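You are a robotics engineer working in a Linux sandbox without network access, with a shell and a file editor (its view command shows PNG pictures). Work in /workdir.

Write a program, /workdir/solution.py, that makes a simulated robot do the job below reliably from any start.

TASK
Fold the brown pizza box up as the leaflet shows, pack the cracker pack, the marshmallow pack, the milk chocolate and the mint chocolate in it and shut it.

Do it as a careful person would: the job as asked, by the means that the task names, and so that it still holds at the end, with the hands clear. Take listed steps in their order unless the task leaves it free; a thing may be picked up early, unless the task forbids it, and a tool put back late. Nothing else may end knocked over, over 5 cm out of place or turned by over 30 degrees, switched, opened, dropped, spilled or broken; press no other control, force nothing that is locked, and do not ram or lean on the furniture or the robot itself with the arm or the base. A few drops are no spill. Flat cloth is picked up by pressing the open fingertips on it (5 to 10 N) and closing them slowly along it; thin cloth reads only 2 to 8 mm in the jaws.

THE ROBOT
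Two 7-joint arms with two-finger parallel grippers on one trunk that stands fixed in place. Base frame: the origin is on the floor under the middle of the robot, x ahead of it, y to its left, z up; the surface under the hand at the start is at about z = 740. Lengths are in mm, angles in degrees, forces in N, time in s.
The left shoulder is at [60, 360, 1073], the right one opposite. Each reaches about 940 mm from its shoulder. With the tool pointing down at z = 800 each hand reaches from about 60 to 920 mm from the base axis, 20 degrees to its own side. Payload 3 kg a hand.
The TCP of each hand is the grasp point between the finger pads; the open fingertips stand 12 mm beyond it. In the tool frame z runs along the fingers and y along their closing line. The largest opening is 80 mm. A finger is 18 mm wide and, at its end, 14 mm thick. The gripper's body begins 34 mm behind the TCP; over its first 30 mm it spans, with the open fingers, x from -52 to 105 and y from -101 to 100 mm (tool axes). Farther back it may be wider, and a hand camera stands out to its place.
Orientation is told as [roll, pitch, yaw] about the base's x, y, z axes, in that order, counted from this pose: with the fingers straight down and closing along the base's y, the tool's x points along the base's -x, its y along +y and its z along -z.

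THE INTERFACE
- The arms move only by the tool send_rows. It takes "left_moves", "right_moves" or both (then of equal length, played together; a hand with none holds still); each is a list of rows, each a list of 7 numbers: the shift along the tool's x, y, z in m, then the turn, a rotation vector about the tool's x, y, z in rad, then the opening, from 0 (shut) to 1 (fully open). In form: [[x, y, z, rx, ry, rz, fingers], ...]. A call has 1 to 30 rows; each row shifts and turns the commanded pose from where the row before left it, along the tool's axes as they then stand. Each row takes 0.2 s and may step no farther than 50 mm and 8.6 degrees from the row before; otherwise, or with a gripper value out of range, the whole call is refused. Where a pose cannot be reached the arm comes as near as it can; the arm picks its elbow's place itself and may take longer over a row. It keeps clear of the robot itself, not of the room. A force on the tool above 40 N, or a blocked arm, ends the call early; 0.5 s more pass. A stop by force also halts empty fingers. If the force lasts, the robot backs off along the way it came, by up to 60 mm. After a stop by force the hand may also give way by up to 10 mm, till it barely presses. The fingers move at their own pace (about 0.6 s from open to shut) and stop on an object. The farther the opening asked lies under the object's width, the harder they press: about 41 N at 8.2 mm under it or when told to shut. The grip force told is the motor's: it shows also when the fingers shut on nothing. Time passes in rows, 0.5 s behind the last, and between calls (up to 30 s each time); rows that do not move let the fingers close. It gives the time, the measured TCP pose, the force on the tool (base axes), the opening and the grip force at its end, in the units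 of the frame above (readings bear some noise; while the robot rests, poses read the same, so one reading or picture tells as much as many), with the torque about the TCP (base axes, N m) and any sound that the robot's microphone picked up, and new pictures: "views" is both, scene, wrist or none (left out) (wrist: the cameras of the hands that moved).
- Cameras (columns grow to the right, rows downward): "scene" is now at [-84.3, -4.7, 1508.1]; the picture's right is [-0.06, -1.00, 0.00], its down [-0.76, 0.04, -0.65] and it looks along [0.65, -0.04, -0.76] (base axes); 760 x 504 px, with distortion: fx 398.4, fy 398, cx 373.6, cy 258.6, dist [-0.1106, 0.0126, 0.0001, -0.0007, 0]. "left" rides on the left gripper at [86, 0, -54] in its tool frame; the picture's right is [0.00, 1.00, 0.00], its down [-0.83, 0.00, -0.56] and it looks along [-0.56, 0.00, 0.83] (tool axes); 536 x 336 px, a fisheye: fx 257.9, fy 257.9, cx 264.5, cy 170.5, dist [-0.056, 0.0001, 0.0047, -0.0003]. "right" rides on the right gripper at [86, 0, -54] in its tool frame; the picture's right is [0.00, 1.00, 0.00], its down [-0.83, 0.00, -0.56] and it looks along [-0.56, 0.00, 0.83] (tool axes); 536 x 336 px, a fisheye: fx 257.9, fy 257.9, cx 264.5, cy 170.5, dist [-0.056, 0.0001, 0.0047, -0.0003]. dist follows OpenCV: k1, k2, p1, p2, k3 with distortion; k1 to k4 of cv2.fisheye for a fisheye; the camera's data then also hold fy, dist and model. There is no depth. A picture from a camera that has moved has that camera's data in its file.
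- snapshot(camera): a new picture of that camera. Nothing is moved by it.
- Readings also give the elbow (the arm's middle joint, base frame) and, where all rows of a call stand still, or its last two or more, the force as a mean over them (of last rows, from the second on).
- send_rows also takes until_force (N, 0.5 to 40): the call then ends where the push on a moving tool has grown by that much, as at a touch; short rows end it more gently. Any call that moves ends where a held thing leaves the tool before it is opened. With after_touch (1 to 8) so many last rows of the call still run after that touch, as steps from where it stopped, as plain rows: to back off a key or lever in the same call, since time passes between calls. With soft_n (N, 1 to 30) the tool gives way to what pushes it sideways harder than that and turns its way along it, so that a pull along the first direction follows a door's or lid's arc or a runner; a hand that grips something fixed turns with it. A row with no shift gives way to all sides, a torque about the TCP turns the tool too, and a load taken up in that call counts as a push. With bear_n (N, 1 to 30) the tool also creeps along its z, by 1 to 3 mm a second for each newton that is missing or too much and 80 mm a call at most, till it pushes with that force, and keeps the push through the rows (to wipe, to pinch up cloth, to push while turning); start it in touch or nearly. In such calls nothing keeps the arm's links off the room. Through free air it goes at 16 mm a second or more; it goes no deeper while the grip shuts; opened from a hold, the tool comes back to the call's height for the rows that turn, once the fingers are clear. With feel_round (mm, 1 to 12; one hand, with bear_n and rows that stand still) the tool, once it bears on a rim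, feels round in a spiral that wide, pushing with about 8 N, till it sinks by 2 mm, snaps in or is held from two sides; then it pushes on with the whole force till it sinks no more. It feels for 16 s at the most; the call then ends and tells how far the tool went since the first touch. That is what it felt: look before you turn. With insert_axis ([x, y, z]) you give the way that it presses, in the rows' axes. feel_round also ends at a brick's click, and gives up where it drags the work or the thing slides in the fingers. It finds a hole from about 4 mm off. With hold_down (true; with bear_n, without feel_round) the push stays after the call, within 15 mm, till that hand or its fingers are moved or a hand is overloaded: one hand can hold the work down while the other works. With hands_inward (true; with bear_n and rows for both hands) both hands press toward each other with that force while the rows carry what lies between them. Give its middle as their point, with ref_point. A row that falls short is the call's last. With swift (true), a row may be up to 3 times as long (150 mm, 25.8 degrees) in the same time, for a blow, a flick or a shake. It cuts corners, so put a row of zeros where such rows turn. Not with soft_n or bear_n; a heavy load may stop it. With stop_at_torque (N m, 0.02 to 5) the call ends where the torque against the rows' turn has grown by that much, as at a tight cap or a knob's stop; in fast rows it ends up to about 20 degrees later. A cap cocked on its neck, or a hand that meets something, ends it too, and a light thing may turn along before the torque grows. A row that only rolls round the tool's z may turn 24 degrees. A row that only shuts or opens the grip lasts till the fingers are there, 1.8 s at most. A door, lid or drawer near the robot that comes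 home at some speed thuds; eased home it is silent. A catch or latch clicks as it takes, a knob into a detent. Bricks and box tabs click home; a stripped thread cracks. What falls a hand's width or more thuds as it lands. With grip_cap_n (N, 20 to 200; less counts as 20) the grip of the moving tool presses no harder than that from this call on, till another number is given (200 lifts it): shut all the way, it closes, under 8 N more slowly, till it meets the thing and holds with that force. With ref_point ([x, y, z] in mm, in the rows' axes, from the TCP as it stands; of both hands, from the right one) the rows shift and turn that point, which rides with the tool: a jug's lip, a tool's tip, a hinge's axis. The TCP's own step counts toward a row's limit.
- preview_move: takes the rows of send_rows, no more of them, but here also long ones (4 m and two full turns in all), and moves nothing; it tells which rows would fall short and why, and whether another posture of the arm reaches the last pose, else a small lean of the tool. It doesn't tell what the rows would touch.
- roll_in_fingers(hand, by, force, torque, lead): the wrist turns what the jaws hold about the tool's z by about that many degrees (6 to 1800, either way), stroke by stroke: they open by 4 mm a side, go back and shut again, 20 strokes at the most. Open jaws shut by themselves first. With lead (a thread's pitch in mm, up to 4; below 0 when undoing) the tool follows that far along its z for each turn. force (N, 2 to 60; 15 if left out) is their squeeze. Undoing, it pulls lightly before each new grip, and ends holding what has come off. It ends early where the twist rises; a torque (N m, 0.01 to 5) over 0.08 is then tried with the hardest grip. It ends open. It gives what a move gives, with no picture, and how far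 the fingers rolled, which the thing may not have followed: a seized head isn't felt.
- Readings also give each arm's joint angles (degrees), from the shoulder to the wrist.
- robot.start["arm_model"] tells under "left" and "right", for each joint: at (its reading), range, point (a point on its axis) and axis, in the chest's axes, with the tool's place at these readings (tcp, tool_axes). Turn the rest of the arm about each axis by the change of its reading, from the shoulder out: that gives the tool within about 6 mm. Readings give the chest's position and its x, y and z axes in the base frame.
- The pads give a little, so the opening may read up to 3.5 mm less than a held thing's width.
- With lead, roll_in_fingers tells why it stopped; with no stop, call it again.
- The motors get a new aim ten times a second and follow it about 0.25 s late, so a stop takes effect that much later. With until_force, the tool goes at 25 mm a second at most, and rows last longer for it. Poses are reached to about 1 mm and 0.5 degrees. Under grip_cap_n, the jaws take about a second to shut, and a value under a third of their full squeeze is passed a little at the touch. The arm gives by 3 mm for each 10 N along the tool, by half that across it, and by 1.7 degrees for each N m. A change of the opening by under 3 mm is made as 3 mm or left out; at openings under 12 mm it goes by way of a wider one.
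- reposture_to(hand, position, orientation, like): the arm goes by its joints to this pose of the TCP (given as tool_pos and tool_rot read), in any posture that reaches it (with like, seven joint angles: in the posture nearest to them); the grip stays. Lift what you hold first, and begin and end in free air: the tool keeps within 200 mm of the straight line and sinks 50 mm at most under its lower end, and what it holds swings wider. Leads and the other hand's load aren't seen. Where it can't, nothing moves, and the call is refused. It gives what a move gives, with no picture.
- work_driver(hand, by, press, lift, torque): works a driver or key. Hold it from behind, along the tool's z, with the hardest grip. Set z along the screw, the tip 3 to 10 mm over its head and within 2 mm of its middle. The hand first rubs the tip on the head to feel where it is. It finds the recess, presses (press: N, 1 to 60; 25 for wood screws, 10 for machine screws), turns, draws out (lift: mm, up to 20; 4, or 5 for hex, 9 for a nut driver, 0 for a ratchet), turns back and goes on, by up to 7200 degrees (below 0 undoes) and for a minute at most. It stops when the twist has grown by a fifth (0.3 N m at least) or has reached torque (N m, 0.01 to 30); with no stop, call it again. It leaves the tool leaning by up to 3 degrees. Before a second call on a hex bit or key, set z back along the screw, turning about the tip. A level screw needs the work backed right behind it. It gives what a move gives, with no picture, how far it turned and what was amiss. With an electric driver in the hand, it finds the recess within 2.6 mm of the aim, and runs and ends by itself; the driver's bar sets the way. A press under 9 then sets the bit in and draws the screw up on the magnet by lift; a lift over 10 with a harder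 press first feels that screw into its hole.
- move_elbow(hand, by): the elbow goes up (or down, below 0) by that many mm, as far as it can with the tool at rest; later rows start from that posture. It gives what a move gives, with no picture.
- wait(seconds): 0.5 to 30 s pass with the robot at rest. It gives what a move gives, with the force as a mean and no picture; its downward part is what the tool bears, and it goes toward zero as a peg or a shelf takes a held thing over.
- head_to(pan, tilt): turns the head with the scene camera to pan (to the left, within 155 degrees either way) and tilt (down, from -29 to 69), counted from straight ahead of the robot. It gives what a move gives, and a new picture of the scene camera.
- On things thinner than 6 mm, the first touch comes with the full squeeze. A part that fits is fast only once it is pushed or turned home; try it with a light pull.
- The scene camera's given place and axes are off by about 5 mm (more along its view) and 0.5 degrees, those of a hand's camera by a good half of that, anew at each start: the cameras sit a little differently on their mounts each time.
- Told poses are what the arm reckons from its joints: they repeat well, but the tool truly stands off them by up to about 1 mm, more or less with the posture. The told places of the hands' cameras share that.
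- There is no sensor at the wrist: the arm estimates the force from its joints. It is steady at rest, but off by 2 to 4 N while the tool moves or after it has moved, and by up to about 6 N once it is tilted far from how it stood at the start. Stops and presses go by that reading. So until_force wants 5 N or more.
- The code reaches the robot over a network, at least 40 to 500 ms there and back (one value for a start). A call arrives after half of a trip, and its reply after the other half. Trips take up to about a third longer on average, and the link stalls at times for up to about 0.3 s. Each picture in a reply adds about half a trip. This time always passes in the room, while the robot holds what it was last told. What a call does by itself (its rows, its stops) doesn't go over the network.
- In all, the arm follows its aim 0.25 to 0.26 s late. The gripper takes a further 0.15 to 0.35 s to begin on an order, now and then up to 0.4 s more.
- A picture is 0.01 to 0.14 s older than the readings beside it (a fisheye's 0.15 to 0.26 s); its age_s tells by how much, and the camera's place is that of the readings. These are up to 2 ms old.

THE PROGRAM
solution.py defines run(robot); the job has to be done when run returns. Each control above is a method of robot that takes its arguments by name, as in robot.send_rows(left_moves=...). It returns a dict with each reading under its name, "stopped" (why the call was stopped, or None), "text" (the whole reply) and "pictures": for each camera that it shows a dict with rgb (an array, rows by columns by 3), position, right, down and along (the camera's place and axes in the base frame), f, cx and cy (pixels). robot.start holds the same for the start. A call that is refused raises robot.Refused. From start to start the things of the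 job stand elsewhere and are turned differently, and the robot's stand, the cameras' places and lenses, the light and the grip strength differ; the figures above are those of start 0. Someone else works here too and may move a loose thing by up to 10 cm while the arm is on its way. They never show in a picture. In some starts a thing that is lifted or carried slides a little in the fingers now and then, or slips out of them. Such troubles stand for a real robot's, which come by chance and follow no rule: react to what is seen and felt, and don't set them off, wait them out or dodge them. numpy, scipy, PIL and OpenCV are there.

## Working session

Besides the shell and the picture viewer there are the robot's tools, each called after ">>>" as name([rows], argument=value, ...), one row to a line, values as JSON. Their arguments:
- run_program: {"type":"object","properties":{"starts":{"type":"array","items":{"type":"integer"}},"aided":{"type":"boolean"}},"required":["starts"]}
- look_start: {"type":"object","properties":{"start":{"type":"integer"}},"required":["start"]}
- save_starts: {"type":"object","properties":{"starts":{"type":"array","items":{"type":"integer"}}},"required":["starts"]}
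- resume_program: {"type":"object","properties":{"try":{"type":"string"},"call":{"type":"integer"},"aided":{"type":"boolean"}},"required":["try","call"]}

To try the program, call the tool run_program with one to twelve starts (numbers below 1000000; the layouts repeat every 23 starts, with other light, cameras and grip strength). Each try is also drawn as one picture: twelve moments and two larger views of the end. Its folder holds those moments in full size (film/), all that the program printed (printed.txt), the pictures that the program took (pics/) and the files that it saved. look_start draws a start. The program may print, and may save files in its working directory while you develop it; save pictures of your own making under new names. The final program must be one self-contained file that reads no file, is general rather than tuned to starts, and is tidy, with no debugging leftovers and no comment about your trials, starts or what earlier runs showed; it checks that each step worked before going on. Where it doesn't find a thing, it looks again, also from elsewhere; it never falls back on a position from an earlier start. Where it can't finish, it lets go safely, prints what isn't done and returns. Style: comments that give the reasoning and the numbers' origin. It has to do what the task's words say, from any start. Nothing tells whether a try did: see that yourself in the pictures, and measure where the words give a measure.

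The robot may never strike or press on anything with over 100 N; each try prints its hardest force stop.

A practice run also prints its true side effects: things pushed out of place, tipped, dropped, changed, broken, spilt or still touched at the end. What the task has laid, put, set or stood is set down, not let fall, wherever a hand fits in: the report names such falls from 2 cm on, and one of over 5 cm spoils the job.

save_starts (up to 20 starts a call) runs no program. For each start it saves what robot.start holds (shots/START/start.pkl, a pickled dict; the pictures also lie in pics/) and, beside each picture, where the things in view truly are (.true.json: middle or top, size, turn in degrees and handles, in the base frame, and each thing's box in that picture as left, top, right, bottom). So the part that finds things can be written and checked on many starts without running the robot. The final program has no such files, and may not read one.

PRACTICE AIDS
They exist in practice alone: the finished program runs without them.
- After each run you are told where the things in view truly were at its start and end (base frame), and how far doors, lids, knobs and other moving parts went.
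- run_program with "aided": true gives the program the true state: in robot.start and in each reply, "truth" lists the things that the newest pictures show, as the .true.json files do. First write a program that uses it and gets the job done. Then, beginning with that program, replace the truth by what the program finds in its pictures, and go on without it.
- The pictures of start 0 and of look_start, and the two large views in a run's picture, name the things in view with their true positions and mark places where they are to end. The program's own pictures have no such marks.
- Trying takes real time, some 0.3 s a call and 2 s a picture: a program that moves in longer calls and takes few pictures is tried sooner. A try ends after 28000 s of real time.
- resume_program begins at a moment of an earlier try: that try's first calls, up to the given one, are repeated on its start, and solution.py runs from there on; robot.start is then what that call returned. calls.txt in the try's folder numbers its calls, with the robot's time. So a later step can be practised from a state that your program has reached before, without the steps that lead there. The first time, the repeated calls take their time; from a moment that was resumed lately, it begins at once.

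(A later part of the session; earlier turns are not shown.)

```bash
cd /workdir; sed -n 276,620p dev/p4.py
```

```text
        shows again, and tells where to seek them.  Says whether it does."""
        name = list(PLACES)[-1]
        last = self.packs[name]
        found = next(filter(None, (find_pack(view, self.card[view.name], name, last, 170) for view in self.views)), None)
        if found:
            self.folds.update(SPRUNG)
            start = last.carry(self.box, Frame(*found.origin, last.yaw + wrap(found.yaw - last.yaw, 180)))
            self.set_box(best_fit(self.views, [start.moved(0, slid, 0) for slid in range(-8, 9, 4)], self.folds)[0])
            self.folds.update(measure_steep_lid(self.views, self.box, self.folds))
        return bool(found)

    def angle(self, name):
        return self.folds.get(name, 0)

    def measure(self, name, unclear=None):
        """A crease's angle in the last views.  Where they do not show it, it is taken as unclear, or as reckoned."""
        angle, quality = measure_fold(self.views, self.box, self.folds, name, range(0, 112, 3))
        if quality > (0.25 if abs(angle - self.angle(name)) < 40 else 0.35):        # a surprise needs more proof
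            self.box, self.folds, _ = fit_box(self.views, self.box, {**self.folds, name: angle}, [name], reach=3)
        elif unclear is not None:
            self.folds[name] = unclear
        return self.angle(name)

    # ---- Taking packs ----

    def supports(self):
        """What a pack may lie on besides the table: the floor and the lid of the folded box, and what is packed."""
        card = [block(self.box, FLOOR_X, -FLOOR_Y, FLAP_Y, 2 * HALF)] if self.folds else []
        return card + [(self.packs[name], PACKS[name]) for name in self.packed]

    def blocks_beside(self, name):
        return [(frame, PACKS[other]) for other, frame in self.packs.items() if other != name]

    def blocks_now(self, name):
        if not self.folds:
            return self.blocks_beside(name)
        inside = top_at(self.packs[name].origin, self.supports()) > TABLE_Z
        return self.blocks_beside(name) + (walls_around if inside else standing_box)(self.box)

    def blocks_later(self, name):
        """What will be in the hand's way when the packs go in."""
        return self.blocks_beside(name) + standing_box(self.box if self.folds else self.places[2])

    def grasp_for(self, name, margin=MARGIN):
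        return best_grasp(name, self.packs[name], self.blocks_now(name), margin)

    def lies_handy(self, name):
        grasp = best_grasp(name, self.packs[name], self.blocks_later(name))[1]
        return grasp and grasp.plain

    def spot_for(self, name, grasp, keep_off):
        return free_spot(name, self.packs[name], grasp, self.table, keep_off, self.blocks_now(name), self.blocks_later(name))

    def held_frame(self, grasp):
        """The frame under a pack that is in this grasp."""
        aim = self.arms.aim[grasp.hand]
        axes = aim.R @ grasp.pose.R.T
        return Frame(*aim.p - axes @ grasp.pose.p, math.degrees(math.atan2(axes[1, 0], axes[0, 0])))

    def pick(self, name):
        """Looks at the pack from above its grasp, takes it and checks the jaws.  Gives the grasp."""
        sought, margin = False, MARGIN
        for _ in range(8):
            grasp, before = self.grasp_for(name, margin)[1] or self.grasp_for(name, 1)[1], self.packs[name]
            if not grasp:
                raise Trouble('there is no way to take the ' + name)
            hand, above = grasp.hand, raised(before.pose(grasp.pose), 85)
            self.stand_aside(*set(HANDS) - {hand})
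            if apart(self.held_frame(grasp), before, 100) > 100 or abs(self.arms.aim[hand].p[2] - above.p[2]) > 10:
                self.fly(hand, raised(above, 70), elbow_out=False)
            self.arms.move({hand: [above]}, 20)
            if name in self.see_packs(hand) or sought or before.tilt:   # glare may hide it from here
                if apart(before, self.packs[name], 40) > 8:
                    continue                        # the grasp is chosen anew
                if self.take(name, grasp):
                    return grasp._replace(twist=self.arms.reply[hand + '_joint angles'][6])
                margin += 3                         # something was in the way
            self.look_round(name)
            sought = True
        raise Trouble(f'the {name} could not be taken')

    def take(self, name, grasp):
        """Comes down over the pack and shuts the jaws gently.  Says whether they hold it."""
        hand, pack = grasp.hand, self.packs[name]
        pose = pack.pose(grasp.pose)
        self.arms.move({hand: [drawn_back(pose, 60) if pack.tilt else raised(pose, 32)]}, 15)
        if self.arms.lower(hand, pose, 12):
            self.arms.move({hand: [pose._replace(opening=0)]}, grip_cap_n=20)
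            # The pads give by up to 3.5 mm.  Jaws that stay 6 mm wider have met a corner.
            if grasp.width - 5 < self.arms.opening(hand) < max(pose.opening - 12, grasp.width + 6):
                self.arms.carrying = hand
                return True
            self.arms.move({hand: [pose]}, rows=2)
        return False

    def tip_level(self, name, grasp):
        """Lifts a tilted pack and tips it toward level.  The hand has room for 35 degrees; a pack on edge falls flat
        from 28.  Gives the grasp as told in the frame in which the pack will lie once it is let go."""
        pack, held = self.packs[name], self.arms.aim[grasp.hand]
        Q = turn(pack.about, -min(pack.tilt, 35))
        tipped = Pose(held.p, Q @ held.R, grasp.pose.opening)
        points = held.p + (pack.out(corners(name)) - held.p) @ Q.T
        flat = Frame(*points.mean(0)[:2], min(points[:, 2].min(), hand_points(tipped)[:, 2].min() - 4), pack.yaw)
        self.arms.move({grasp.hand: [raised(pose, OVER_WALLS)._replace(opening=0) for pose in (held, tipped)]}, 12)
        return grasp._replace(pose=Pose(flat.into(tipped.p), flat.axes.T @ tipped.R, tipped.opening))

    def lay_aside(self, name, grasp, keep_off):
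        """Lays the pack where it is out of the way and easy to take, lifting it no more than its way needs."""
        start = self.packs[name] = self.held_frame(grasp)
        goal, others = self.spot_for(name, grasp, keep_off)[1], self.blocks_now(name)
        way, held = between_frames(start, goal, 25), grasp.pose._replace(opening=0)
        low = np.concatenate([frame.out(np.vstack([footprint(name), hand_points(grasp.pose)])) for frame in way[1:-1] or way])
        up = next((up for up in (6, 31) if clearance(low + up * Z, others).min() > 3), OVER_WALLS)
        self.arms.move({grasp.hand: [raised(start.pose(held), up)]}, 8)
        self.arms.move({grasp.hand: [raised(frame.pose(held), up) for frame in way[1:]]})
        self.arms.move({grasp.hand: [raised(goal.pose(held), 6)]}, 10)
        self.arms.lower(grasp.hand, raised(goal.pose(held), 0.3), 10)

    def lay_in(self, name, grasp):
        """Brings the pack down to its place in the box.  Says whether it got there, or sat up on an edge."""
        place, held = PLACES[name], grasp.pose._replace(opening=0)
        # A pack is the same either way round; the hand goes in with its camera to the left or the front.
        goal = self.box.moved(place.x, place.y, place.yaw).pose(held._replace(R=DOWN))
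        self.arms.move({'left': [self.arms.aim['left']._replace(p=vec(*self.arms.aim['left'].p[:2], goal.p[2] + OVER_WALLS))]}, 12)
        # It comes in squarely over the side wall, not over the ears and the wings, which a falling pack would bend.
        beside = max(min(self.box.into(self.packs[name].origin)[0], 0), -2 * FLOOR_X) * self.box.axes[:, 0]
        self.arms.move({'left': [raised(goal._replace(p=goal.p + shift), OVER_WALLS) for shift in (beside, 0)]}, 25)
        self.arms.lower('left', raised(goal, place.level), 10)
        return self.arms.aim['left'].p[2] - goal.p[2] < place.level + 9

    def move_pack(self, name, keep_off, into_box=False):
        """Takes a pack, lays it in the box or, where that cannot be done, aside, and sees where it has come to lie."""
        grasp, slipped = self.pick(name), False
        try:
            if self.packs[name].tilt:
                grasp = self.tip_level(name, grasp)
            if not (into_box and grasp.plain and self.lay_in(name, grasp)):
                self.lay_aside(name, grasp, keep_off)
        except Slip:
            print(f'The {name} slipped out.')
            slipped = True
        hand, self.packs[name], self.arms.carrying = grasp.hand, self.held_frame(grasp), None
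        opened = self.arms.aim[hand]._replace(opening=min(80, max(grasp.width, self.arms.opening(hand)) + 7))
        self.arms.move({hand: [opened]}, rows=3)
        self.arms.move({hand: [drawn_back(opened, 45)]}, 12)
        self.arms.move({hand: [raised(self.arms.aim[hand], 40)._replace(opening=80)]}, grip_cap_n=200)
        if slipped or name not in self.see_packs(hand):
            self.look_round(name)

    # ---- Setting out ----

    def work_room(self):
        """All that the blank and the fingers will sweep over from now on."""
        walls, flap, shut = self.places
        y = edge_grips(self.box)[1]
        blocks = [block(walls, 153, SIDE_Y - 16, SIDE_Y + 16, 50), block(walls, 141, WING_Y - 16, WING_Y + 16, 50)]
        for frame in between_frames(self.box, walls, 18):
            blocks += [block(frame, *part, 50) for part in (
                (127, -140, 140), (80, -187, FLAP_Y + RIM), (115, LID_Y, FLAP_Y), (153, y - 16, y + 16))]
        return blocks + [block(frame, 85, -90, FLAP_Y + RIM + 25, 50)
                         for frame in between_frames(walls, flap, 25) + between_frames(flap, shut, 25)]

    def clear_packs(self):
        """Moves each pack that is in the way of the folding or cannot be taken plainly, the easiest first."""
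        room = self.work_room()
        for _ in range(12):
            to_move = {}
            for name, frame in self.packs.items():
                if not self.lies_handy(name) or clearance(frame.out(footprint(name)), room).min() < 7:
                    cost, grasp = self.grasp_for(name)
                    to_move[name] = cost + (self.spot_for(name, grasp, room)[0] if grasp else 0)
            if not to_move:
                return
            name = min(to_move, key=to_move.get)
            if to_move[name] == math.inf:       # hemmed in: its nearest neighbour has to go first
                name = min(set(self.packs) - {name}, key=lambda other: apart(self.packs[other], self.packs[name], 0))
            self.move_pack(name, room)
        raise Trouble('no room was found for the packs')

    def carry(self, goal):
        """Holds the flat blank between two fingertips on its side edges and brings it to the goal."""
        grips, _ = edge_grips(self.box)

        def at(hand, out, up):
            return raised(grips[hand]._replace(p=grips[hand].p + SIDE[hand] * out * X), up + level[hand])

        def squeeze():
            return sum(SIDE[hand] * self.arms.force(hand) @ self.box.axes[:, 0] for hand in HANDS) / 2

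        level = dict.fromkeys(HANDS, 0)
        self.go_together(HANDS, at, (6.5, 60))
        level = self.feel_table({hand: at(hand, 6.5, 0) for hand in HANDS})
        self.go_together(HANDS, at, (6.5, 0.7), step=2)
        idle = squeeze()
        # 2.5 mm into each edge gives about 7 N: enough to lift it, a third of what buckles the sides.
        self.go_together(HANDS, at, (-2.5, 0.7), step=1.5)
        self.go_together(HANDS, at, (-2.5, 5.7), step=2)
        if squeeze() - idle < 1.5:
            raise Trouble('the blank slipped from the fingertips')
        self.arms.move({hand: [frame.pose(at(hand, -2.5, 5.7)) for frame in between_frames(self.box, goal, 16)[1:]]
                        for hand in HANDS})
        self.box = goal
        self.go_together(HANDS, at, (-2.5, 1), step=2)
        self.go_together(HANDS, at, (6.5, 1), step=3)

    def set_out(self):
        """Clears the packs away and lays the blank square in front of the robot, its front end over the edge."""
        def act():
            self.clear_packs()
            planned = self.box
            self.look()
            if apart(self.box, planned) < 15:       # else other packs may now be in its way
                self.carry(self.places[0])

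        def has_worked():
            self.look()
            return apart(self.box, self.places[0], 100) < 9

        self.insist(act, has_worked, 5)

    # ---- Folding ----

    def buckle(self, rims, hands):
        """No finger gets under a rim that lies flat.  So fingertips push on the free edges till the creases buckle,
        and follow the edges up to 55 degrees.  From there the rims spring back to 27."""
        both = len(hands) == 2

        def go(*points, **options):
            self.go_together(hands, rims.finger, *points, **options)

        def push():
            return np.mean([self.arms.force(hand) @ self.box.axes @ rims.outward[hand] for hand in hands])

        def squeeze(x, z, wanted):
            # Two arms yield 1 mm each to at most 3.5 N; one arm against the other's hold 1 mm to 1.8 N.
            for _ in range(5):
                force = push() - idle
                if force > wanted - 2:
                    return x, force
                x -= (wanted - force) / (3.5 if both else 1.8)
                if x < rims.edge - (15 if both else 26):
                    break
                go((x, z), step=0.8)
            if push() - idle < wanted - 7:
                raise Trouble('the fingers missed the edge')
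            return x, push() - idle

        def on_arc(angle, share=1):
            """Aims so far past the edge that the arms' give (3.3 N a mm upward) leaves a push along the rim, which
            keeps the finger from slipping, and one across it, which bends the crease."""
            along = share * np.interp(angle, (first, 30), (force, 17))
            across = share * np.interp(angle, (first, 20), (force * sin(first), 4.5))
            return (rims.hinge + rims.width * cos(angle) - (along * cos(angle) + across * sin(angle)) / stiffness,
                    0.6 + rims.width * sin(angle) - (along * sin(angle) - across * cos(angle)) / 3.3)

        go((rims.edge + 3.5, 0.5), step=1.5)
        idle = push()
        x, _ = squeeze(rims.edge + 0.5, 0.5, 9)
        go((x, 8), step=1.5)                        # this lifts the edges, which gives the push a lever
        x, force = squeeze(x, 8, 24)                # the creases give at about 19 N
        first = math.degrees(math.asin(7.4 / rims.width))
        stiffness = force / (rims.hinge + rims.width * cos(first) - x)
        go(*map(on_arc, [*np.arange(first + 2, 35, 2), *np.arange(36, 56, 2.5)]))
        # The pads grip the edges, so they leave by the way they came, lest they drag the rims down.
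        go(*[on_arc(angle, (angle - 32) / 22) for angle in (50, 46, 42, 38, 35, 32)])
        go((rims.hinge + (rims.width + 8) * cos(32), (rims.width + 8) * sin(32)), step=3)
        go((rims.edge + 6, 22), step=6)

    def push_over(self, rims, hand, start):
        def go(*points, **options):
            self.go_together([hand], rims.finger, *points, **options)

        go(*map(rims.behind, [*np.arange(start, rims.peak - 1, 4), rims.peak]))
        self.arms.wait(rims.hold)                   # a crease takes more set while it is held
        go(*map(rims.behind, np.arange(rims.peak - 2, 88 if rims.pair else 40, -8)))
        if rims.pair:
            go((rims.foot[0], *rims.behind(90)[1:]), rims.foot, step=5)
        self.folds[rims.names[hand]] = SET * rims.peak

    def raise_rims(self, rims):
        """Folds up those of the rims that do not stand yet.  Pushed over together, the light blank would slide toward
        the weaker crease.  So one finger stands still as a stop: against a low rim, or at the foot of a finished one."""
        def near(hand, more, out=0):
            x, z, lean = rims.behind(angles[hand] + more)
            return rims.finger(hand, max(x, out), z, lean)

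        angles = {hand: self.angle(name) for hand, name in rims.names.items()}
        to_do = sorted((hand for hand in angles if angles[hand] < rims.enough), key=lambda hand: -angles[hand])
        rims.level = dict.fromkeys(angles, 0)
        self.go_together(angles, rims.finger, (rims.edge + 4.5, 60))
        rims.level = self.feel_table({hand: rims.finger(hand, rims.edge + 4.5, 0) for hand in angles})
        for hand in angles.keys() - to_do:
            self.go_together([hand], rims.finger, (rims.edge, 8, 0), rims.foot, step=5)
        if angles[to_do[0]] < 10:
            self.buckle(rims, to_do)
            angles.update(dict.fromkeys(to_do, 27))
        self.go_together(to_do, near, (-5, rims.edge + 6), (-5,), step=5)
        self.go_together(to_do, near, (3,), step=2)
        for hand in to_do:
            if angles[hand] >= 10:
                self.push_over(rims, hand, angles[hand] + 7)
        self.go_together(angles, rims.finger, (rims.edge + 4.5, 12, 0), step=6)
        self.go_together(angles, rims.finger, (rims.edge + 4.5, 90, 0))

    def rims_stand(self, rims):
        # The lookouts see a rim at about 60 degrees edge on, and then cannot make it out.
        self.look()
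        return min([self.measure(name, unclear=60) for name in rims.names.values()]) >= rims.enough

    def fold_pair(self, part, *figures):
        def act():
            self.keep_place(self.places[0])
            self.raise_rims(rims)

        rims = Rims({hand: f'{hand} {part}' for hand in HANDS}, *figures)
        self.insist(act, lambda: self.rims_stand(rims), 4)

    def fold_sides(self):
        # At 142 degrees the ears meet the flat front and back walls.  The front wall later draws the sides upright.
        self.fold_pair('side', SIDE_Y * Y, FLOOR_X, WALL, 146, 10, 70)

    def fold_wings(self):
        # They have to rest near the upright to go inside the sides by themselves.
        self.fold_pair('wing', WING_Y * Y, LID_X, RIM, 160, 3, 80)

    def turn_ears(self, ears):
        """Pinches two ears across from each other and turns them in; each hand holds the box for the other."""
        def at(hand, angle, opening, z=31):
            way = vec(-SIDE[hand] * sin(angle), ends[hand] * cos(angle), 0)
            return hand_at(vec(SIDE[hand] * FLOOR_X, ends[hand] * 81, z) + 42 * way, -Z, -way, opening)

        def as_found(hand, *rest):
            return at(hand, found[hand], *rest)

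        def clear(hand, x, y):
            return hand_at((SIDE[hand] * x, ends[hand] * y, 90), -Z, SIDE[hand] * X, 34)

        ends = {hand: PANELS[name][3][1] for hand, name in ears.items()}        # -1 in front, 1 at the back
        found = {hand: min(self.angle(name), 90) for hand, name in ears.items()}
        self.keep_place(self.places[0])
        self.go_together(HANDS, clear, (135, 75))
        self.go_together(HANDS, as_found, (34, 80))
        self.go_together(HANDS, as_found, (34,), step=12)
        self.go_together(HANDS, as_found, (0,), rows=2)
        self.check_pinch(HANDS)
```

```bash
cd /workdir; cat dev/p0.py dev/p1b.py
```

```text
"""Folds a flat pizza box blank, packs four packs into it and shuts it.

Lengths are in mm, angles in degrees, forces in N.  The "box frame" has its origin on the table under
the middle of the box's floor, x to the box's right, y toward the lid and z up.
"""
import contextlib
import functools
import itertools
import math
import re
from collections import namedtuple

import cv2
import numpy as np
from scipy.optimize import least_squares
from scipy.spatial import ConvexHull
from scipy.spatial.transform import Rotation

X, Y, Z = np.eye(3)
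HANDS = ('left', 'right')
SIDE = {'left': -1, 'right': 1}     # sign of the box's x on which each hand works
TABLE_Z = 740
Pose = namedtuple('Pose', 'p R opening')        # of a hand: its TCP, its axes and its jaws


class Trouble(Exception):
    """A step did not come out as it should."""


def vec(*values):
    return np.array(values, float)


def unit(v):
    return v / np.linalg.norm(v, axis=-1, keepdims=True)


def sin(deg):
    return np.sin(np.radians(deg))


def cos(deg):
    return np.cos(np.radians(deg))


def turn(axis, deg):
    return Rotation.from_rotvec(axis * math.radians(deg)).as_matrix()


def wrap(deg, period=360):
    return (deg + period / 2) % period - period / 2


class Frame:
    """A frame on the table: its origin and the direction of its x axis.  Only that of a fallen pack is then tilted,
    about a level axis."""

    def __init__(self, x, y, z, yaw, tilt=0, about=X):
        self.origin, self.yaw, self.tilt, self.about = vec(x, y, z), yaw, tilt, about
        self.axes = turn(about, tilt) @ turn(Z, yaw)

    def out(self, points):
        return self.origin + np.asarray(points, float) @ self.axes.T

    def into(self, points):
        return (np.asarray(points, float) - self.origin) @ self.axes

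    def pose(self, pose):
        return Pose(self.out(pose.p), self.axes @ pose.R, pose.opening)

    def carry(self, other, goal):
        """Where the other frame gets to if it rides along while this one goes to the goal."""
        return Frame(*goal.out(self.into(other.origin)), other.yaw + goal.yaw - self.yaw)

    def moved(self, dx, dy, dyaw):
        return Frame(*self.out((dx, dy, 0)), self.yaw + dyaw)

    def toward(self, other, share):
        return Frame(*self.origin + share * (other.origin - self.origin), self.yaw + share * wrap(other.yaw - self.yaw))



def card_colour(view, frame):
    """The card's log colour in this camera, which takes out its colour cast."""
    logs = view.sample(view.logs, grid(frame, np.arange(-70, 71, 5), np.arange(-120, 280, 5), 2 * HALF))
    return np.nanmedian(logs.reshape(-1, 3), axis=0)


# Length, width and height, measured on the pictures.
PACKS = {'cracker pack': (105, 55, 22), 'marshmallow pack': (75, 52, 24),
         'milk chocolate': (70, 30, 16), 'mint chocolate': (70, 30, 16)}


def pack_mask(name, logs):
    """Where log colours, taken against the card's, are the pack's.  Each bound lies halfway between the
    pack's colour and the nearest of wood, card, paper and glare."""
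    r, g, b = np.moveaxis(logs, 2, 0)
    red, yellow = r - g, g - b
    if name == 'cracker pack':
        return (red < -0.28) & (yellow < -0.42)
    if name == 'marshmallow pack':
        return (red - yellow > 0.3) & (red > -0.04) & (yellow < -0.12) & (r > np.nanmedian(r) - 0.7)
    if name == 'mint chocolate':
        return (red < -0.25) & (yellow - red > 0.2)
    # Wood in deep shade has the orange pack's hue, but is dark.
    return (yellow + 0.55 * (r - np.nanmedian(r)) > 0.42) & (red > 0.08) & (yellow > 0.1)


def pack_patches(view, card, name, around, reach, cell=1.0):
    """The rims of the largest patches in the pack's colour, at the height of its top if it lies on the level of around."""
    length, width, height = PACKS[name]
    span = np.arange(-reach, reach + cell, cell)
    points = grid(around, span, span, height)
    logs = view.sample(view.logs, points) - card
    if not np.isfinite(logs).any():
        return []
    mask = cv2.morphologyEx(pack_mask(name, logs).astype(np.uint8), cv2.MORPH_OPEN, np.ones((2, 2), np.uint8))
    size = int(9 / cell) | 1                    # bridges the lettering
    mask = cv2.morphologyEx(mask, cv2.MORPH_CLOSE, cv2.getStructuringElement(cv2.MORPH_ELLIPSE, (size, size)))
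    patches = sorted(cv2.findContours(mask, cv2.RETR_EXTERNAL, cv2.CHAIN_APPROX_NONE)[0], key=cv2.contourArea)[-6:]
    return [points[patch[:, 0, 1], patch[:, 0, 0]] - around.axes @ vec(cell / 2, cell / 2, 0)
            for patch in patches if cv2.contourArea(patch) * cell ** 2 > 0.04 * length * width]


def find_pack(view, card, name, around, reach, cell=1.0):
    """The frame (x along its length) of the pack that lies flat on the level of around, within reach; else None."""
    length, width, height = PACKS[name]
    patches, best = pack_patches(view, card, name, around, reach, cell), (1, None)
    # Glare may cut a pack's patch in two.
    for rim in patches + [np.concatenate(pair) for pair in itertools.combinations(patches, 2)]:
        if ConvexHull(rim[:, :2]).volume < 0.6 * length * width:
            continue
        _, _, angle = cv2.minAreaRect(rim[:, :2].astype(np.float32))
        for yaw in (angle, angle + 90):
            frame = Frame(*rim.mean(0)[:2], around.origin[2], yaw)
            local, eye = frame.into(rim)[:, :2], frame.into(view.eye)
            low, high, size = local.min(0), local.max(0), vec(length, width)
            # The sides that face the camera may show in the mask; the far edges are the top's own.
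            near = np.where(eye[:2] < low, low, np.where(eye[:2] > high, high, eye[:2])) - eye[:2]
            sides = abs(near) * height / eye[2]
            extra = high - low + cell - size
            misfit = np.max(np.maximum(-extra, extra - sides) / (4 + 2 * cell + 0.05 * size))
            middle = (low + high) / 2 + np.sign(near) * extra.clip(0, sides) / 2
            if misfit < best[0]:
                best = misfit, frame.moved(*middle, 0)
    return best[1]


def fit_pack(views, card, name, around):
    """The frame of a pack that may lie any way up, from views all round it; None if they do not show it.  Each plane
    through a camera that grazes the pack's patch has to touch the pack, unless something hides that part of it."""
    half, bearings, normals, offsets = vec(*PACKS[name]) / 2, np.arange(0, 360, 15), [], []
    ways = np.stack([cos(bearings), sin(bearings), 0 * bearings], -1)
    for view in views:
        for rim in pack_patches(view, card, name, around, 170)[-1:]:
            normals.append(unit(np.cross(rim[(rim @ ways.T).argmax(0)] - view.eye, np.cross(Z, ways))))
            offsets.append(normals[-1] @ (view.eye - around.origin))
    if len(normals) < 3:
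        return None
    normals, offsets = np.concatenate(normals), np.concatenate(offsets)

    def overshoot(p):
        over = normals @ p[:3] + abs(normals @ Rotation.from_rotvec(p[3:]).as_matrix()) @ half - offsets
        return np.where(over > 0, 3 * np.arctan(over / 3), over)

    middle = np.linalg.lstsq(normals, offsets - half.mean(), rcond=None)[0]
    fit = min((least_squares(overshoot, [*middle, *start], loss='soft_l1', f_scale=2, max_nfev=25)
               for start in Rotation.random(40, random_state=0).as_rotvec()), key=lambda fit: fit.cost)
    if np.mean(abs(fit.fun) < 2) < 0.5:
        return None
    along, _, up = Rotation.from_rotvec(fit.x[3:]).as_matrix().T
    up = up * np.sign(up[2])                    # a pack is the same either side up
    tilt, about = math.degrees(math.acos(up[2])), unit(np.cross(Z, up) + 1e-9 * X)
    x, y, _ = turn(about, -tilt) @ along
    return Frame(*around.origin + fit.x[:3] - half[2] * up, math.degrees(math.atan2(y, x)), tilt, about)


def find_table(view, frame):
    """The corner of the table near the flat blank, as a frame whose x and y run along its edges."""
    cell, half, piece = 2, 220, 10
    span = np.arange(-half, half + 1) * cell
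    points = grid(frame, span, span)
    blank = np.zeros(points.shape[:2], np.uint8)
    for panel in PANELS.values():
        cv2.fillConvexPoly(blank, np.round(np.array(panel[4]) / cell + half).astype(np.int32), 1)
    # The top differs from floor and wall now in lightness, now only in hue.
    logs = view.sample(view.logs, points) - card_colour(view, frame)
    image = logs @ np.array([(0.5, 3), (0.5, -3), (0, 0)], np.float32)
    # Left out: the blank, the packs with their shadows, and the robot's own stand, which reaches to x = 160.
    packs = np.any([pack_mask(name, logs) for name in PACKS], 0).astype(np.uint8)
    packs = cv2.dilate(cv2.erode(packs, np.ones((4, 4), np.uint8)), np.ones((25, 25), np.uint8))
    image[(cv2.dilate(blank, np.ones((7, 7), np.uint8)) + packs > 0) | (points[..., 0] < 190)] = math.nan

    def steps(angle):
        """The contrast at each step along rays, 20 mm wide, that run in this direction."""
        warp = cv2.getRotationMatrix2D((half, half), angle, 1)
        turned = cv2.warpAffine(image, warp, blank.shape, borderValue=(math.nan,) * 4)[:-1]
        change = np.pad(turned[:, 4:] - turned[:, :-4], ((0, 0), (2, 2), (0, 0)))
        return np.linalg.norm(change.reshape(-1, piece, 2 * half + 1, 2).mean(1), axis=-1).clip(0, 0.4)

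    def corner(angle):
        """The top is smooth, so its edge is the first line, 80 to 340 mm out, that two thirds of the rays on
        it cross.  The wood's grain stays below the bound."""
        rays, offsets = (steps(angle), steps(angle + 90)[::-1]), [40, 40]
        for k in (0, 1, 0, 1):
            on_top = rays[k][:(half + offsets[1 - k]) // piece, half + 40:half + 170]
            count = np.isfinite(on_top).sum(0)
            profile = np.where(count >= 8, np.sort(on_top, 0)[count // 3, np.arange(len(count))], 0)
            first = np.argmax(profile > 0.1)
            if profile[first] <= 0.1:
                return None
            offsets[k] = 40 + first + profile[first:first + 4].argmax()
        return frame.moved(0, 0, angle).moved(offsets[0] * cell, offsets[1] * cell, 180)

    # All long lines in sight, of the top, its frame and the floor's boards, run along the table's edges.
    angle = max(np.arange(0, 90, 1.0), key=lambda a: sum(np.sum(np.nansum(steps(a + b), 0) ** 3) for b in (0, 90)))
    corners = [c for c in map(corner, angle + np.arange(0, 360, 90)) if c]
    return min(corners, key=lambda c: c.origin[0], default=None)
```

```bash
cd /workdir; cat dev/p2.py dev/p3.py
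```

```text
# ---------------------------------------------------------------------------------------------------
# The arms
# ---------------------------------------------------------------------------------------------------
TIP = 12                            # the fingertips stand this far beyond the TCP
FINGER_X, FINGER_Y = 9, 14          # half a finger's width, and its thickness at the tip
DOWN = np.diag([-1.0, 1.0, -1.0])   # the tool's axes at the orientation [0, 0, 0]
SHOULDER = {hand: vec(60, -360 * k, 1073) for hand, k in SIDE.items()}
# From the arm model: upper arm and forearm span 719 mm, the wrist's middle lies 210 mm behind the TCP and
# 88 mm beside the tool's axis, and joint 7 turns from -209 to 119.
STRETCH = 705


class Slip(Trouble):
    """What the jaws held has left them."""


class OutOfReach(Trouble):
    """An arm came only as near to a pose as it could."""


def hand_at(tip, along, camera, opening=0):
    """The pose with the middle of the fingertips at tip, the fingers along a direction and the camera to a side."""
    z = unit(along)
    x = unit(camera - z * (z @ camera))
    return Pose(np.asarray(tip, float) - TIP * z, np.array([x, np.cross(z, x), z]).T, opening)


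def corner_at(point, outward, lean=0, camera=1):
    """Shut fingers whose lower edge is at the point, ready to push against outward.  The hand leans outward by
    lean; its camera is on the outer side (1) or the inner one (-1)."""
    across = outward * cos(lean) - Z * sin(lean)
    return hand_at(point + FINGER_X * across, -Z * cos(lean) - outward * sin(lean), camera * across)


def raised(pose, up):
    return pose._replace(p=pose.p + up * Z)


def drawn_back(pose, distance):
    return pose._replace(p=pose.p - distance * pose.R[:, 2])


def reach_of(hand, pose):
    """How far the arm has to span for the pose (p may be many points), and about where its joint 7 then stands."""
    x, y, z = np.moveaxis((SHOULDER[hand] - pose.p) @ pose.R, -1, 0)
    twist = wrap(45 - SIDE[hand] * np.degrees(np.arctan2(y, x)), 360) - 45
    beyond, radius = twist - np.clip(twist, -203, 113), np.hypot(x, y)
    return np.sqrt((z + 210) ** 2 + radius ** 2 + 88 ** 2 - 2 * 88 * radius * cos(beyond)), twist


def within_reach(hand, pose):
    """The pose, brought as much nearer to the shoulder as the arm needs."""
    while reach_of(hand, pose)[0] > STRETCH - 20:
        pose = pose._replace(p=pose.p + 10 * unit((SHOULDER[hand] - pose.p) * (1, 1, 0)))
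    return pose


class Arms:
    """Moves the hands through poses in the base frame.  Keeps the commanded poses, from which rows count."""

    def __init__(self, robot):
        self.robot, self.reply, self.clicks = robot, robot.start, 0
        self.carrying = None            # the hand that holds a pack
        self.aim = {hand: self.measured(hand) for hand in HANDS}

    def measured(self, hand):
        R = Rotation.from_euler('xyz', self.reply[hand + '_tool_rot'], degrees=True).as_matrix() @ DOWN
        return Pose(vec(*self.reply[hand + '_tool_pos']), R, self.opening(hand))

    def opening(self, hand):
        return self.reply[hand + '_opening']

    def force(self, hand):
        return vec(*self.reply[hand + '_contact_force'])

    def note(self, reply):
        self.reply = reply
        self.clicks += reply['text'].count('click')

    def wait(self, seconds):
        self.note(self.robot.wait(seconds=seconds))

    def take_measured(self, hand):
        """After a stop, rows count from where the arm stands, less what it gives under its load (by the data sheet)."""
        p, R, _ = self.measured(hand)
        load = self.force(hand) @ R * (np.linalg.norm(self.force(hand)) > 5)
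        self.aim[hand] = Pose(p - R @ (load * (0.15, 0.15, 0.3)), R, self.aim[hand].opening)

    def reposture(self, hand, pose, elbow_out=True):
        """Goes to a pose in free air, in a set posture: rows alone let the posture drift.  With the elbows out
        and low, both hands can work close together.  Says whether the robot could do it."""
        span, twist = reach_of(hand, pose)
        x, y, _ = pose.p - SHOULDER[hand]
        bearing, elbow = SIDE[hand] * math.degrees(math.atan2(y, x)), min(250 - span / 4, 150)
        like = ([bearing - 80, 35, 88, elbow, -42, 55, twist + 30] if elbow_out else
                [bearing, span / 4 - 112, 0, elbow, 0, 50, twist])
        rpy = Rotation.from_matrix(pose.R @ DOWN).as_euler('xyz', degrees=True)
        try:
            self.note(self.robot.reposture_to(hand=hand, position=pose.p.tolist(), orientation=rpy.tolist(),
                                              like=[float(angle) for angle in like]))
        except self.robot.Refused:
            return False
        self.take_measured(hand)
        return not self.reply['stopped']

    def track(self, paths, step=40, rows=1):
        """Cuts straight moves through the poses into rows of at most step mm and 8 degrees, alike for both hands."""
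        tracks, last = {hand: [] for hand in paths}, self.aim
        for poses in zip(*paths.values()):
            goals = dict(zip(paths, poses))
            shifts = {h: goal.p - last[h].p for h, goal in goals.items()}
            turns = {h: Rotation.from_matrix(last[h].R.T @ goal.R) for h, goal in goals.items()}
            n = math.ceil(max(rows, *(np.linalg.norm(s) / step for s in shifts.values()),
                              *(math.degrees(t.magnitude()) / 8 for t in turns.values())) - 1e-6)
            for h, goal in goals.items():
                tracks[h] += [Pose(last[h].p + shifts[h] * k / n,
                                   last[h].R @ Rotation.from_rotvec(turns[h].as_rotvec() * k / n).as_matrix(),
                                   goal.opening) for k in range(1, n + 1)]
            last = goals
        return tracks

    def send(self, tracks, **options):
        """One call.  Gives the number of the row in which it was stopped, or 0."""
        for hand, track in tracks.items():
            options[hand + '_moves'] = [
                [*(a.R.T @ (b.p - a.p) / 1000).tolist(), *Rotation.from_matrix(a.R.T @ b.R).as_rotvec().tolist(),
                 float(np.clip(b.opening / 80, 0, 1))] for a, b in zip([self.aim[hand]] + track, track)]
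        self.note(self.robot.send_rows(**options))
        self.aim.update({hand: track[-1] for hand, track in tracks.items()})
        stopped = self.reply['stopped']
        for hand in HANDS:
            if stopped or hand + ' hand out of reach' in self.reply['text']:
                self.take_measured(hand)
        # No pack is under 30 mm wide.  Card that snaps over between the jaws is told as a loss too, but is none.
        if self.carrying and ('held thing' in (stopped or '') or self.opening(self.carrying) < 10):
            self.carrying = None
            raise Slip('the pack slipped out')
        row = re.search(r'row (\d+)', stopped or '')
        return int(row[1]) if row else int(bool(stopped))

    def move(self, paths, step=40, rows=1, **options):
        """Moves the hands through their lists of poses.  A brief peak of force stops the robot and makes both
        hands give way; they then rejoin their paths a little before that row.  A third stop is a real obstacle."""
        tracks, stops = self.track(paths, step, rows), 0
        goals = {hand: track[-1] for hand, track in tracks.items()}
        while any(tracks.values()):
            before = dict(self.aim)
            row = self.send({hand: track[:30] for hand, track in tracks.items()}, **options)
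            if row:
                stops += 0.5 if 'held thing' in self.reply['stopped'] else 1
                if stops >= 3:
                    raise Trouble(self.reply['stopped'])
                length = len(max(tracks.values(), key=len))
                tracks = {h: ([before[h]] + tracks.get(h, [before[h]] * length))[max(row - 3, 0):] for h in HANDS}
                rejoin = self.track({hand: track[:1] for hand, track in tracks.items()}, step=6)
                tracks = {hand: rejoin[hand] + track[1:] for hand, track in tracks.items()}
            else:
                rest = {hand: track[30:] for hand, track in tracks.items()}
                tracks = self.track(rest, 45)
        if any(np.linalg.norm(self.aim[hand].p - goal.p) > 1 for hand, goal in goals.items()):
            self.send({hand: track[:30] for hand, track in self.track({h: [g] for h, g in goals.items()}, step).items()})
            if any(np.linalg.norm(self.aim[hand].p - goal.p) > 8 for hand, goal in goals.items()):
                raise OutOfReach('a pose is out of reach')

    def lower(self, hand, pose, force):
        """Goes to the pose unless it meets this force on the way.  Says whether it got there."""
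        return not self.send(self.track({hand: [pose]}, step=5), until_force=force)


# ---------------------------------------------------------------------------------------------------
# Room on the table.  The table's frame has its origin at the near corner, x toward the back and y to the left.
# ---------------------------------------------------------------------------------------------------
DEPTH = 530                         # the leaflet stands at the back of the table, 575 mm from the front edge
MARGIN = 4                          # between a finger and what lies beside it; a pack is placed to about 2 mm
Grasp = namedtuple('Grasp', 'hand pose width plain twist')  # the pose is told in the pack's frame; twist is joint 7


def on_table(table, points):
    """How far the points lie inside the table's edges."""
    return table.into(points)[..., :2].min(-1)


def block(frame, half_width, front, back, height):
    return frame.moved(0, (front + back) / 2, 0), (2 * half_width, back - front, height)


def standing_box(frame):
    """What stands up of the box once its walls, wings and flap are folded."""
    return [block(frame, 82, -87, 87, 51), block(frame, 78, 87, FLAP_Y + 30, 42)]


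def walls_around(frame):
    """The same for a pack that lies in the box or on its lid.  The walls are made thick toward the outside, so that
    none passes between the points by which a hand is tested."""
    sides = [block(frame.moved(k * 96, 0, 0), 20, -87, FLAP_Y, 51) for k in (-1, 1)]
    return sides + [block(frame, 82, y, y + depth, 51) for y, depth in ((-116, 40), (78, 20), (FLAP_Y, 40))]


def top_at(point, blocks):
    """The height of the topmost block under the point, or the table's."""
    return max([TABLE_Z] + [frame.origin[2] + size[2] for frame, size in blocks
                            if (abs(frame.into(point))[:2] < vec(*size[:2]) / 2).all()])


def clearance(points, blocks):
    """The distance of each point from the nearest block: (the frame under its middle, its size)."""
    gaps = [np.linalg.norm((abs(frame.into(points)) - vec(*size) / (2, 2, 1)).clip(0), axis=-1) for frame, size in blocks]
    return np.min(gaps + [np.full(points.shape[:-1], 100.0)], 0)


def footprint(name):
    length, width, _ = PACKS[name]
    return np.array([(x * length / 2, y * width / 2, 0) for x in np.linspace(-1, 1, 5) for y in (-1, 0, 1)])


def corners(name):
    return np.array(list(itertools.product((-0.5, 0.5), (-0.5, 0.5), (0, 1)))) * PACKS[name]


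def hand_points(pose):
    """Points on the fingers, which flare to 28 mm, and on the underside of the gripper's body and its camera."""
    fingers = [(x, k * (pose.opening / 2 + y), z) for x in (-FINGER_X, 0, FINGER_X) for k in (-1, 1)
               for y, z in ((0, TIP), (7, TIP), (FINGER_Y, TIP), (21, 2), (28, -8))]
    body = [(x, y, z) for x in (-31, 31) for y in range(-100, 101, 25) for z in (-34, -70)]
    return pose.p + np.array(fingers + body + [(-52, 0, -34), (-52, 0, -70), (105, 0, -40)]) @ pose.R.T


@functools.cache
def ways_to_grasp(name):
    """(cost, pose in the pack's frame, width between the jaws), the cheapest first.  A plain grasp, from straight above
    across the middle, costs nothing.  The others lean, take the pack by an end or askew, and so reach 140 mm farther."""
    ways = []
    for quarter, lean, end, skew, tilt in itertools.product(
            range(4), (0, 15, 30, 45, -15, -25), (0, 0.7, 1, -0.7, -1), (0, 12, -12, 25, -25), (0, 10, -10)):
        length, width = PACKS[name][:2][::-1 if quarter % 2 else 1]
        between = width / cos(skew) + 2 * FINGER_X * abs(sin(skew))
        if between > 75 or end * lean < 0:
            continue
        place = Frame(0, 0, 0, 90 * quarter).moved(-end * (length / 2 - 1 - width / 2 * abs(sin(skew))), 0, skew)
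        R = turn(X, tilt) @ turn(Y, -lean) @ np.diag([1.0, -1.0, -1.0])
        # Upright fingertips end a third of the way up the pack; leaning ones keep 4 mm off the table.
        tip = max(PACKS[name][2] / 3, 4 + FINGER_X * abs(sin(lean)) + (between / 2 + 20) * abs(sin(tilt)))
        cost = abs(lean) / 12 + 3 * abs(end) + abs(skew) / 6 + abs(tilt) / 2.5 + max(0, between - 60) / 2.5
        ways.append((cost, place.pose(Pose((tip + TIP * cos(lean)) * Z, R, min(80, between + 18))), width))
    return sorted(ways, key=lambda way: way[0])


def ways_to_grasp_tilted(name, pack):
    """The same for a pack that leans or stands on edge.  The jaws close along any of its edges that is about level, at
    its middle or a quarter off it, so that the palm, 34 mm behind the TCP, stays clear of it."""
    size, up, ways = vec(*PACKS[name]), Z @ pack.axes, []
    for jaws, lean, off in itertools.product((X, Y, Z, -X, -Y, -Z), (0, 15, -15), itertools.product((0, 0.25, -0.25), repeat=3)):
        width, slope = abs(jaws) @ size, abs(jaws @ up)
        if width > 75 or slope > sin(30) or jaws @ off:
            continue
        along, point = turn(jaws, lean) @ unit(jaws * (jaws @ up) - up), size * (Z / 2 + off)
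        if ((point - corners(name)) @ along).max() < 30:
            cost = 1 + abs(lean) / 12 + 3 * np.abs(off).sum() + 10 * slope + max(0, width - 60) / 2.5
            ways.append((cost, Pose(point, np.array([np.cross(jaws, along), jaws, along]).T, min(80, width + 22)), width))
    return sorted(ways, key=lambda way: way[0])


def best_grasp(name, pack, blocks, margin=MARGIN):
    """The cheapest grasp that an arm reaches and that keeps the hand off the table and the blocks, with its cost."""
    best = math.inf, None
    for cost, local, width in ways_to_grasp_tilted(name, pack) if pack.tilt else ways_to_grasp(name):
        if cost > best[0]:
            break
        pose = pack.pose(local)
        if pack.tilt and hand_points(pose)[:, 2].min() < TABLE_Z + 6:
            continue
        for hand in HANDS:
            span, twist = reach_of(hand, pose)
            # The left hand is the one that packs, and its joint 7 stands at -45 to 45 over the box.
            total = (cost + 0.8 * max(0, span - STRETCH + 5) + (hand == 'right')
                     + abs(twist) / 500 + max(0, abs(twist + 45) - 158) / 3)
            if span < 716 and total < best[0] and clearance(hand_points(pose), blocks).min() > margin:
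                best = total, Grasp(hand, local, width, cost == 0 and hand == 'left' and span < STRETCH + 3, twist)
    return best


def free_spot(name, pack, grasp, table, keep_off, others, later):
    """Where to lay the pack: off the blocks keep_off, with room for the hand among the others, and where the left hand
    can take it plainly among the blocks that stand later."""
    shifts = grid(Frame(0, 0, 0, 0), np.arange(300, 850, 8), np.arange(-250, 700, 8)).reshape(-1, 1, 3)
    shifts = shifts[(on_table(table, shifts) > 30)[:, 0] & (table.into(shifts)[:, 0, 0] < DEPTH - 50)]
    plain = ways_to_grasp(name)[0][1]
    best = math.inf, None
    for angle in (0, 30, -30, 60, -60, 90, -90):
        frame = Frame(0, 0, TABLE_Z, pack.yaw + angle)
        outline, held = frame.out(footprint(name)) + shifts, frame.pose(grasp.pose)
        room = np.minimum(clearance(outline, keep_off + others), on_table(table, outline)).min(1)
        hand = np.minimum(clearance(hand_points(held) + shifts, others).min(1),
                          clearance(hand_points(frame.pose(plain)) + shifts, later).min(1))
        span, twist = reach_of(grasp.hand, held._replace(p=held.p + shifts[:, 0]))
        distance = np.linalg.norm((shifts[:, 0] - SHOULDER['left'])[:, :2], axis=1)
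        cost = ((14 - room).clip(0) + (8 - hand).clip(0) - room.clip(0, 35) / 15
                + (span - STRETCH).clip(0) + (420 - span).clip(0)
                + (abs(twist + 45) - 150).clip(0) + (abs(twist - grasp.twist) - 150).clip(0)
                + (distance - 765).clip(0) / 4 + np.linalg.norm((shifts[:, 0] - pack.origin)[:, :2], axis=1) / 120 + abs(angle) / 90)
        if cost.min() < best[0]:
            best = cost.min(), Frame(*shifts[cost.argmin(), 0, :2], TABLE_Z, frame.yaw)
    return best


def place_box(table, poses, supported, overhanging=(), near=None):
    """The box frame at which the arms reach these (hand, pose), the supported points (x, y, margin) lie on the
    table and the overhanging ones beyond it.  Best is square to the robot, a little to the right of its middle."""
    shifts = grid(Frame(0, 0, 0, 0), np.arange(420, 620, 3), np.arange(-280, 140, 3)).reshape(-1, 3)
    best = math.inf, None
    for yaw in np.arange(-125, -84, 5) if near is None else near.yaw + np.arange(-25, 26, 5):
        frame = Frame(0, 0, TABLE_Z, yaw)
        cost = np.linalg.norm(shifts - (480, -115, 0), axis=1) / 50 + abs(yaw + 90) / 4
        if near is not None:
            cost += np.linalg.norm((shifts - near.origin)[:, :2], axis=1) / 25 + abs(yaw - near.yaw) / 4
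        for hand, pose in poses:
            pose = frame.pose(pose)
            pose = pose._replace(p=pose.p + shifts)
            # An arm follows less closely when nearly stretched.  Nearer than 360 mm to its own shoulder,
            # it swings its wrist inward, toward the other one.
            span = reach_of(hand, pose)[0]
            cost += (span - STRETCH + 10).clip(0) + (span - STRETCH + 30).clip(0) / 10
            cost += (table.into(pose.p)[:, 0] - DEPTH + 30).clip(0)
            cost += (360 - np.linalg.norm((pose.p - SHOULDER[hand])[:, :2], axis=1)).clip(0)
        for sign, points in ((1, supported), (-1, overhanging)):
            for x, y, margin in points:
                cost += (margin - sign * on_table(table, frame.out((x, y, 0)) + shifts)).clip(0)
        if cost.min() < best[0]:
            best = cost.min(), Frame(*shifts[cost.argmin(), :2], TABLE_Z, yaw)
    return best[1]


def apart(a, b, lever=200):
    """How far two frames are apart, with their turn counted at this distance."""
    return np.linalg.norm(a.origin - b.origin) + lever * abs(math.radians(wrap(a.yaw - b.yaw)))


def between_frames(a, b, step):
    return [a.toward(b, share) for share in np.linspace(0, 1, int(apart(a, b) / step) + 2)]


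# ---------------------------------------------------------------------------------------------------
# Poses at the box, in the box frame
# ---------------------------------------------------------------------------------------------------
SET = 0.57                          # a crease springs back to this share of the angle to which it was bent
SIDE_Y, WING_Y = 25, 227            # where the fingers push: the flat blank balances at the first


def lookout(hand):
    """High over the hand's own side; its camera then sees the whole box."""
    return hand_at((SIDE[hand] * 130, 40, 220), -Z, SIDE[hand] * X, 80)


def edge_grip(hand, frame, y, tilt):
    """Shut fingers on the table against the side edge of the blank, leaning by tilt toward their shoulder."""
    outward, point = SIDE[hand] * X, vec(SIDE[hand] * (FLOOR_X + WALL), y, 0)
    pose = corner_at(point, outward, -3)
    Q = turn(unit(np.cross(Z, frame.into(SHOULDER[hand]) - point)), tilt)
    pose = Pose(point + Q @ (pose.p - point), Q @ pose.R, 0)
    return raised(pose, -(pose.p + pose.R @ vec(0, 0, TIP))[2] + abs(pose.R[2, :2]) @ (FINGER_X, FINGER_Y))


def edge_grips(frame):
    """The grip on both edges that is nearest to the point of balance and in reach, and its y."""
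    for y, tilt in ((SIDE_Y, 0), (SIDE_Y, 6), (-40, 6), (-100, 6), (-100, 12), (-100, 17)):
        grips = {hand: edge_grip(hand, frame, y, 0) for hand in HANDS}
        for hand in HANDS:
            if reach_of(hand, frame.pose(grips[hand]))[0] > STRETCH - 8:
                grips[hand] = edge_grip(hand, frame, y, tilt)
        if all(reach_of(hand, frame.pose(grip))[0] < STRETCH - 8 for hand, grip in grips.items()):
            break
    return grips, y


class Rims:
    """The two sides, the two wings or the flap, and the poses of the fingers that fold them.  The creases lie hinge
    away from the point middle.  Each is bent to peak degrees for hold seconds, and should then stay at enough."""

    def __init__(self, names, middle, hinge, width, peak, hold, enough):
        self.names, self.middle, self.hinge, self.width = names, middle, hinge, width
        self.peak, self.hold, self.enough = peak, hold, enough
        self.pair, self.edge, self.foot = len(names) == 2, hinge + width, (hinge + HALF, 3, 0)
        self.outward = {hand: PANELS[name][3] for hand, name in names.items()}
        self.level = dict.fromkeys(names, 0)

    def finger(self, hand, x, z, lean=-6):
        way = self.outward[hand]
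        return corner_at(self.middle + x * way + (z + self.level[hand]) * Z, way, lean, 1 if self.pair else -1)

    def behind(self, angle):
        """x, z and lean for a finger behind a rim at this angle.  Up to the upright its side pushes the rim's edge,
        11.5 mm above its tip; beyond that its corner pushes the rim's face."""
        along = self.width - (angle >= 90) * np.interp(angle, (90, 140), (11.5, 7.5))
        x, z = self.hinge + along * cos(angle) + HALF * sin(angle), HALF + along * sin(angle) - HALF * cos(angle)
        if angle < 90:
            return x, max(z - 11.5, 1), 0
        return x, z, min(0.4 * (angle - 90), 20) if self.pair else -3


def on_lid(back, lid, along, inside=0.0):
    """The point so far along the lid from its crease and so far off its inner side, at these two crease angles."""
    slope = back + lid
    return vec(0, FLOOR_Y + BACK * cos(back) + along * cos(slope) - inside * sin(slope),
               HALF + BACK * sin(back) + along * sin(slope) + inside * cos(slope))


def on_flap(back, lid, flap, along, inside=0.0):
    slope = back + lid + flap
    return on_lid(back, lid, LID) + along * vec(0, cos(slope), sin(slope)) + inside * vec(0, -sin(slope), cos(slope))


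def rear_finger_at(point, lean=0):
    """The wide open right hand with the tip of its rear pad at the point; the front finger is lower by lean."""
    return hand_at(point - 40 * vec(0, cos(lean), sin(lean)), vec(0, sin(lean), -cos(lean)), X, 80)


def backstop(x, y, z):
    """The left hand's shut fingers behind the back wall, leaning out of the right hand's way."""
    return corner_at(vec(x, y + FINGER_X, z), vec(-sin(40), cos(40), 0), 35)


def front_clamp(x=0, z=10, lean=0, opening=30):
    """The left hand astride the finished front wall."""
    return hand_at((x, -80.5, z), -Z * cos(lean) + X * sin(lean), -X, opening)


def plan_places(table):
    """Where the box is to lie for its walls, for its flap, and for packing and shutting."""
    squeezes = [(h, corner_at(vec(SIDE[h] * x, y, 0), SIDE[h] * X, -6)) for h in HANDS for x, y in ((131, SIDE_Y), (119, WING_Y))]
    ears = [(h, hand_at((SIDE[h] * x, y, 31), -Z, SIDE[h] * X)) for h in HANDS for x, y in ((79, -123), (125, -75))]
    # The front wall is lifted from beyond the table's edge, while its crease lies on the table.
    walls = place_box(table, squeezes + ears, [(0, -FLOOR_Y, 20), (-131, SIDE_Y, 10), (131, SIDE_Y, 10)],
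                      [(x, TIP_Y + 7, 14) for x in (-FINGER_Y, 0, FINGER_Y)])
    flap = [('right', corner_at(vec(0, FLAP_Y + RIM + 5, 0), Y, -6, -1)), ('left', front_clamp())]
    shut = [('right', hand_at((0, FLAP_Y + 13, 16), -Z, X)), ('right', rear_finger_at(vec(0, -20, 50))),
            ('left', backstop(-25, 100, 32))]
    corners = [(-FLOOR_X, -87, 10), (FLOOR_X, -87, -25)]        # the left one gets pressed down
    flap_place = place_box(table, flap, [(0, -50, 5), (0, FLAP_Y + RIM, 30)], near=walls)
    return walls, flap_place, place_box(table, shut, corners, near=flap_place)
```

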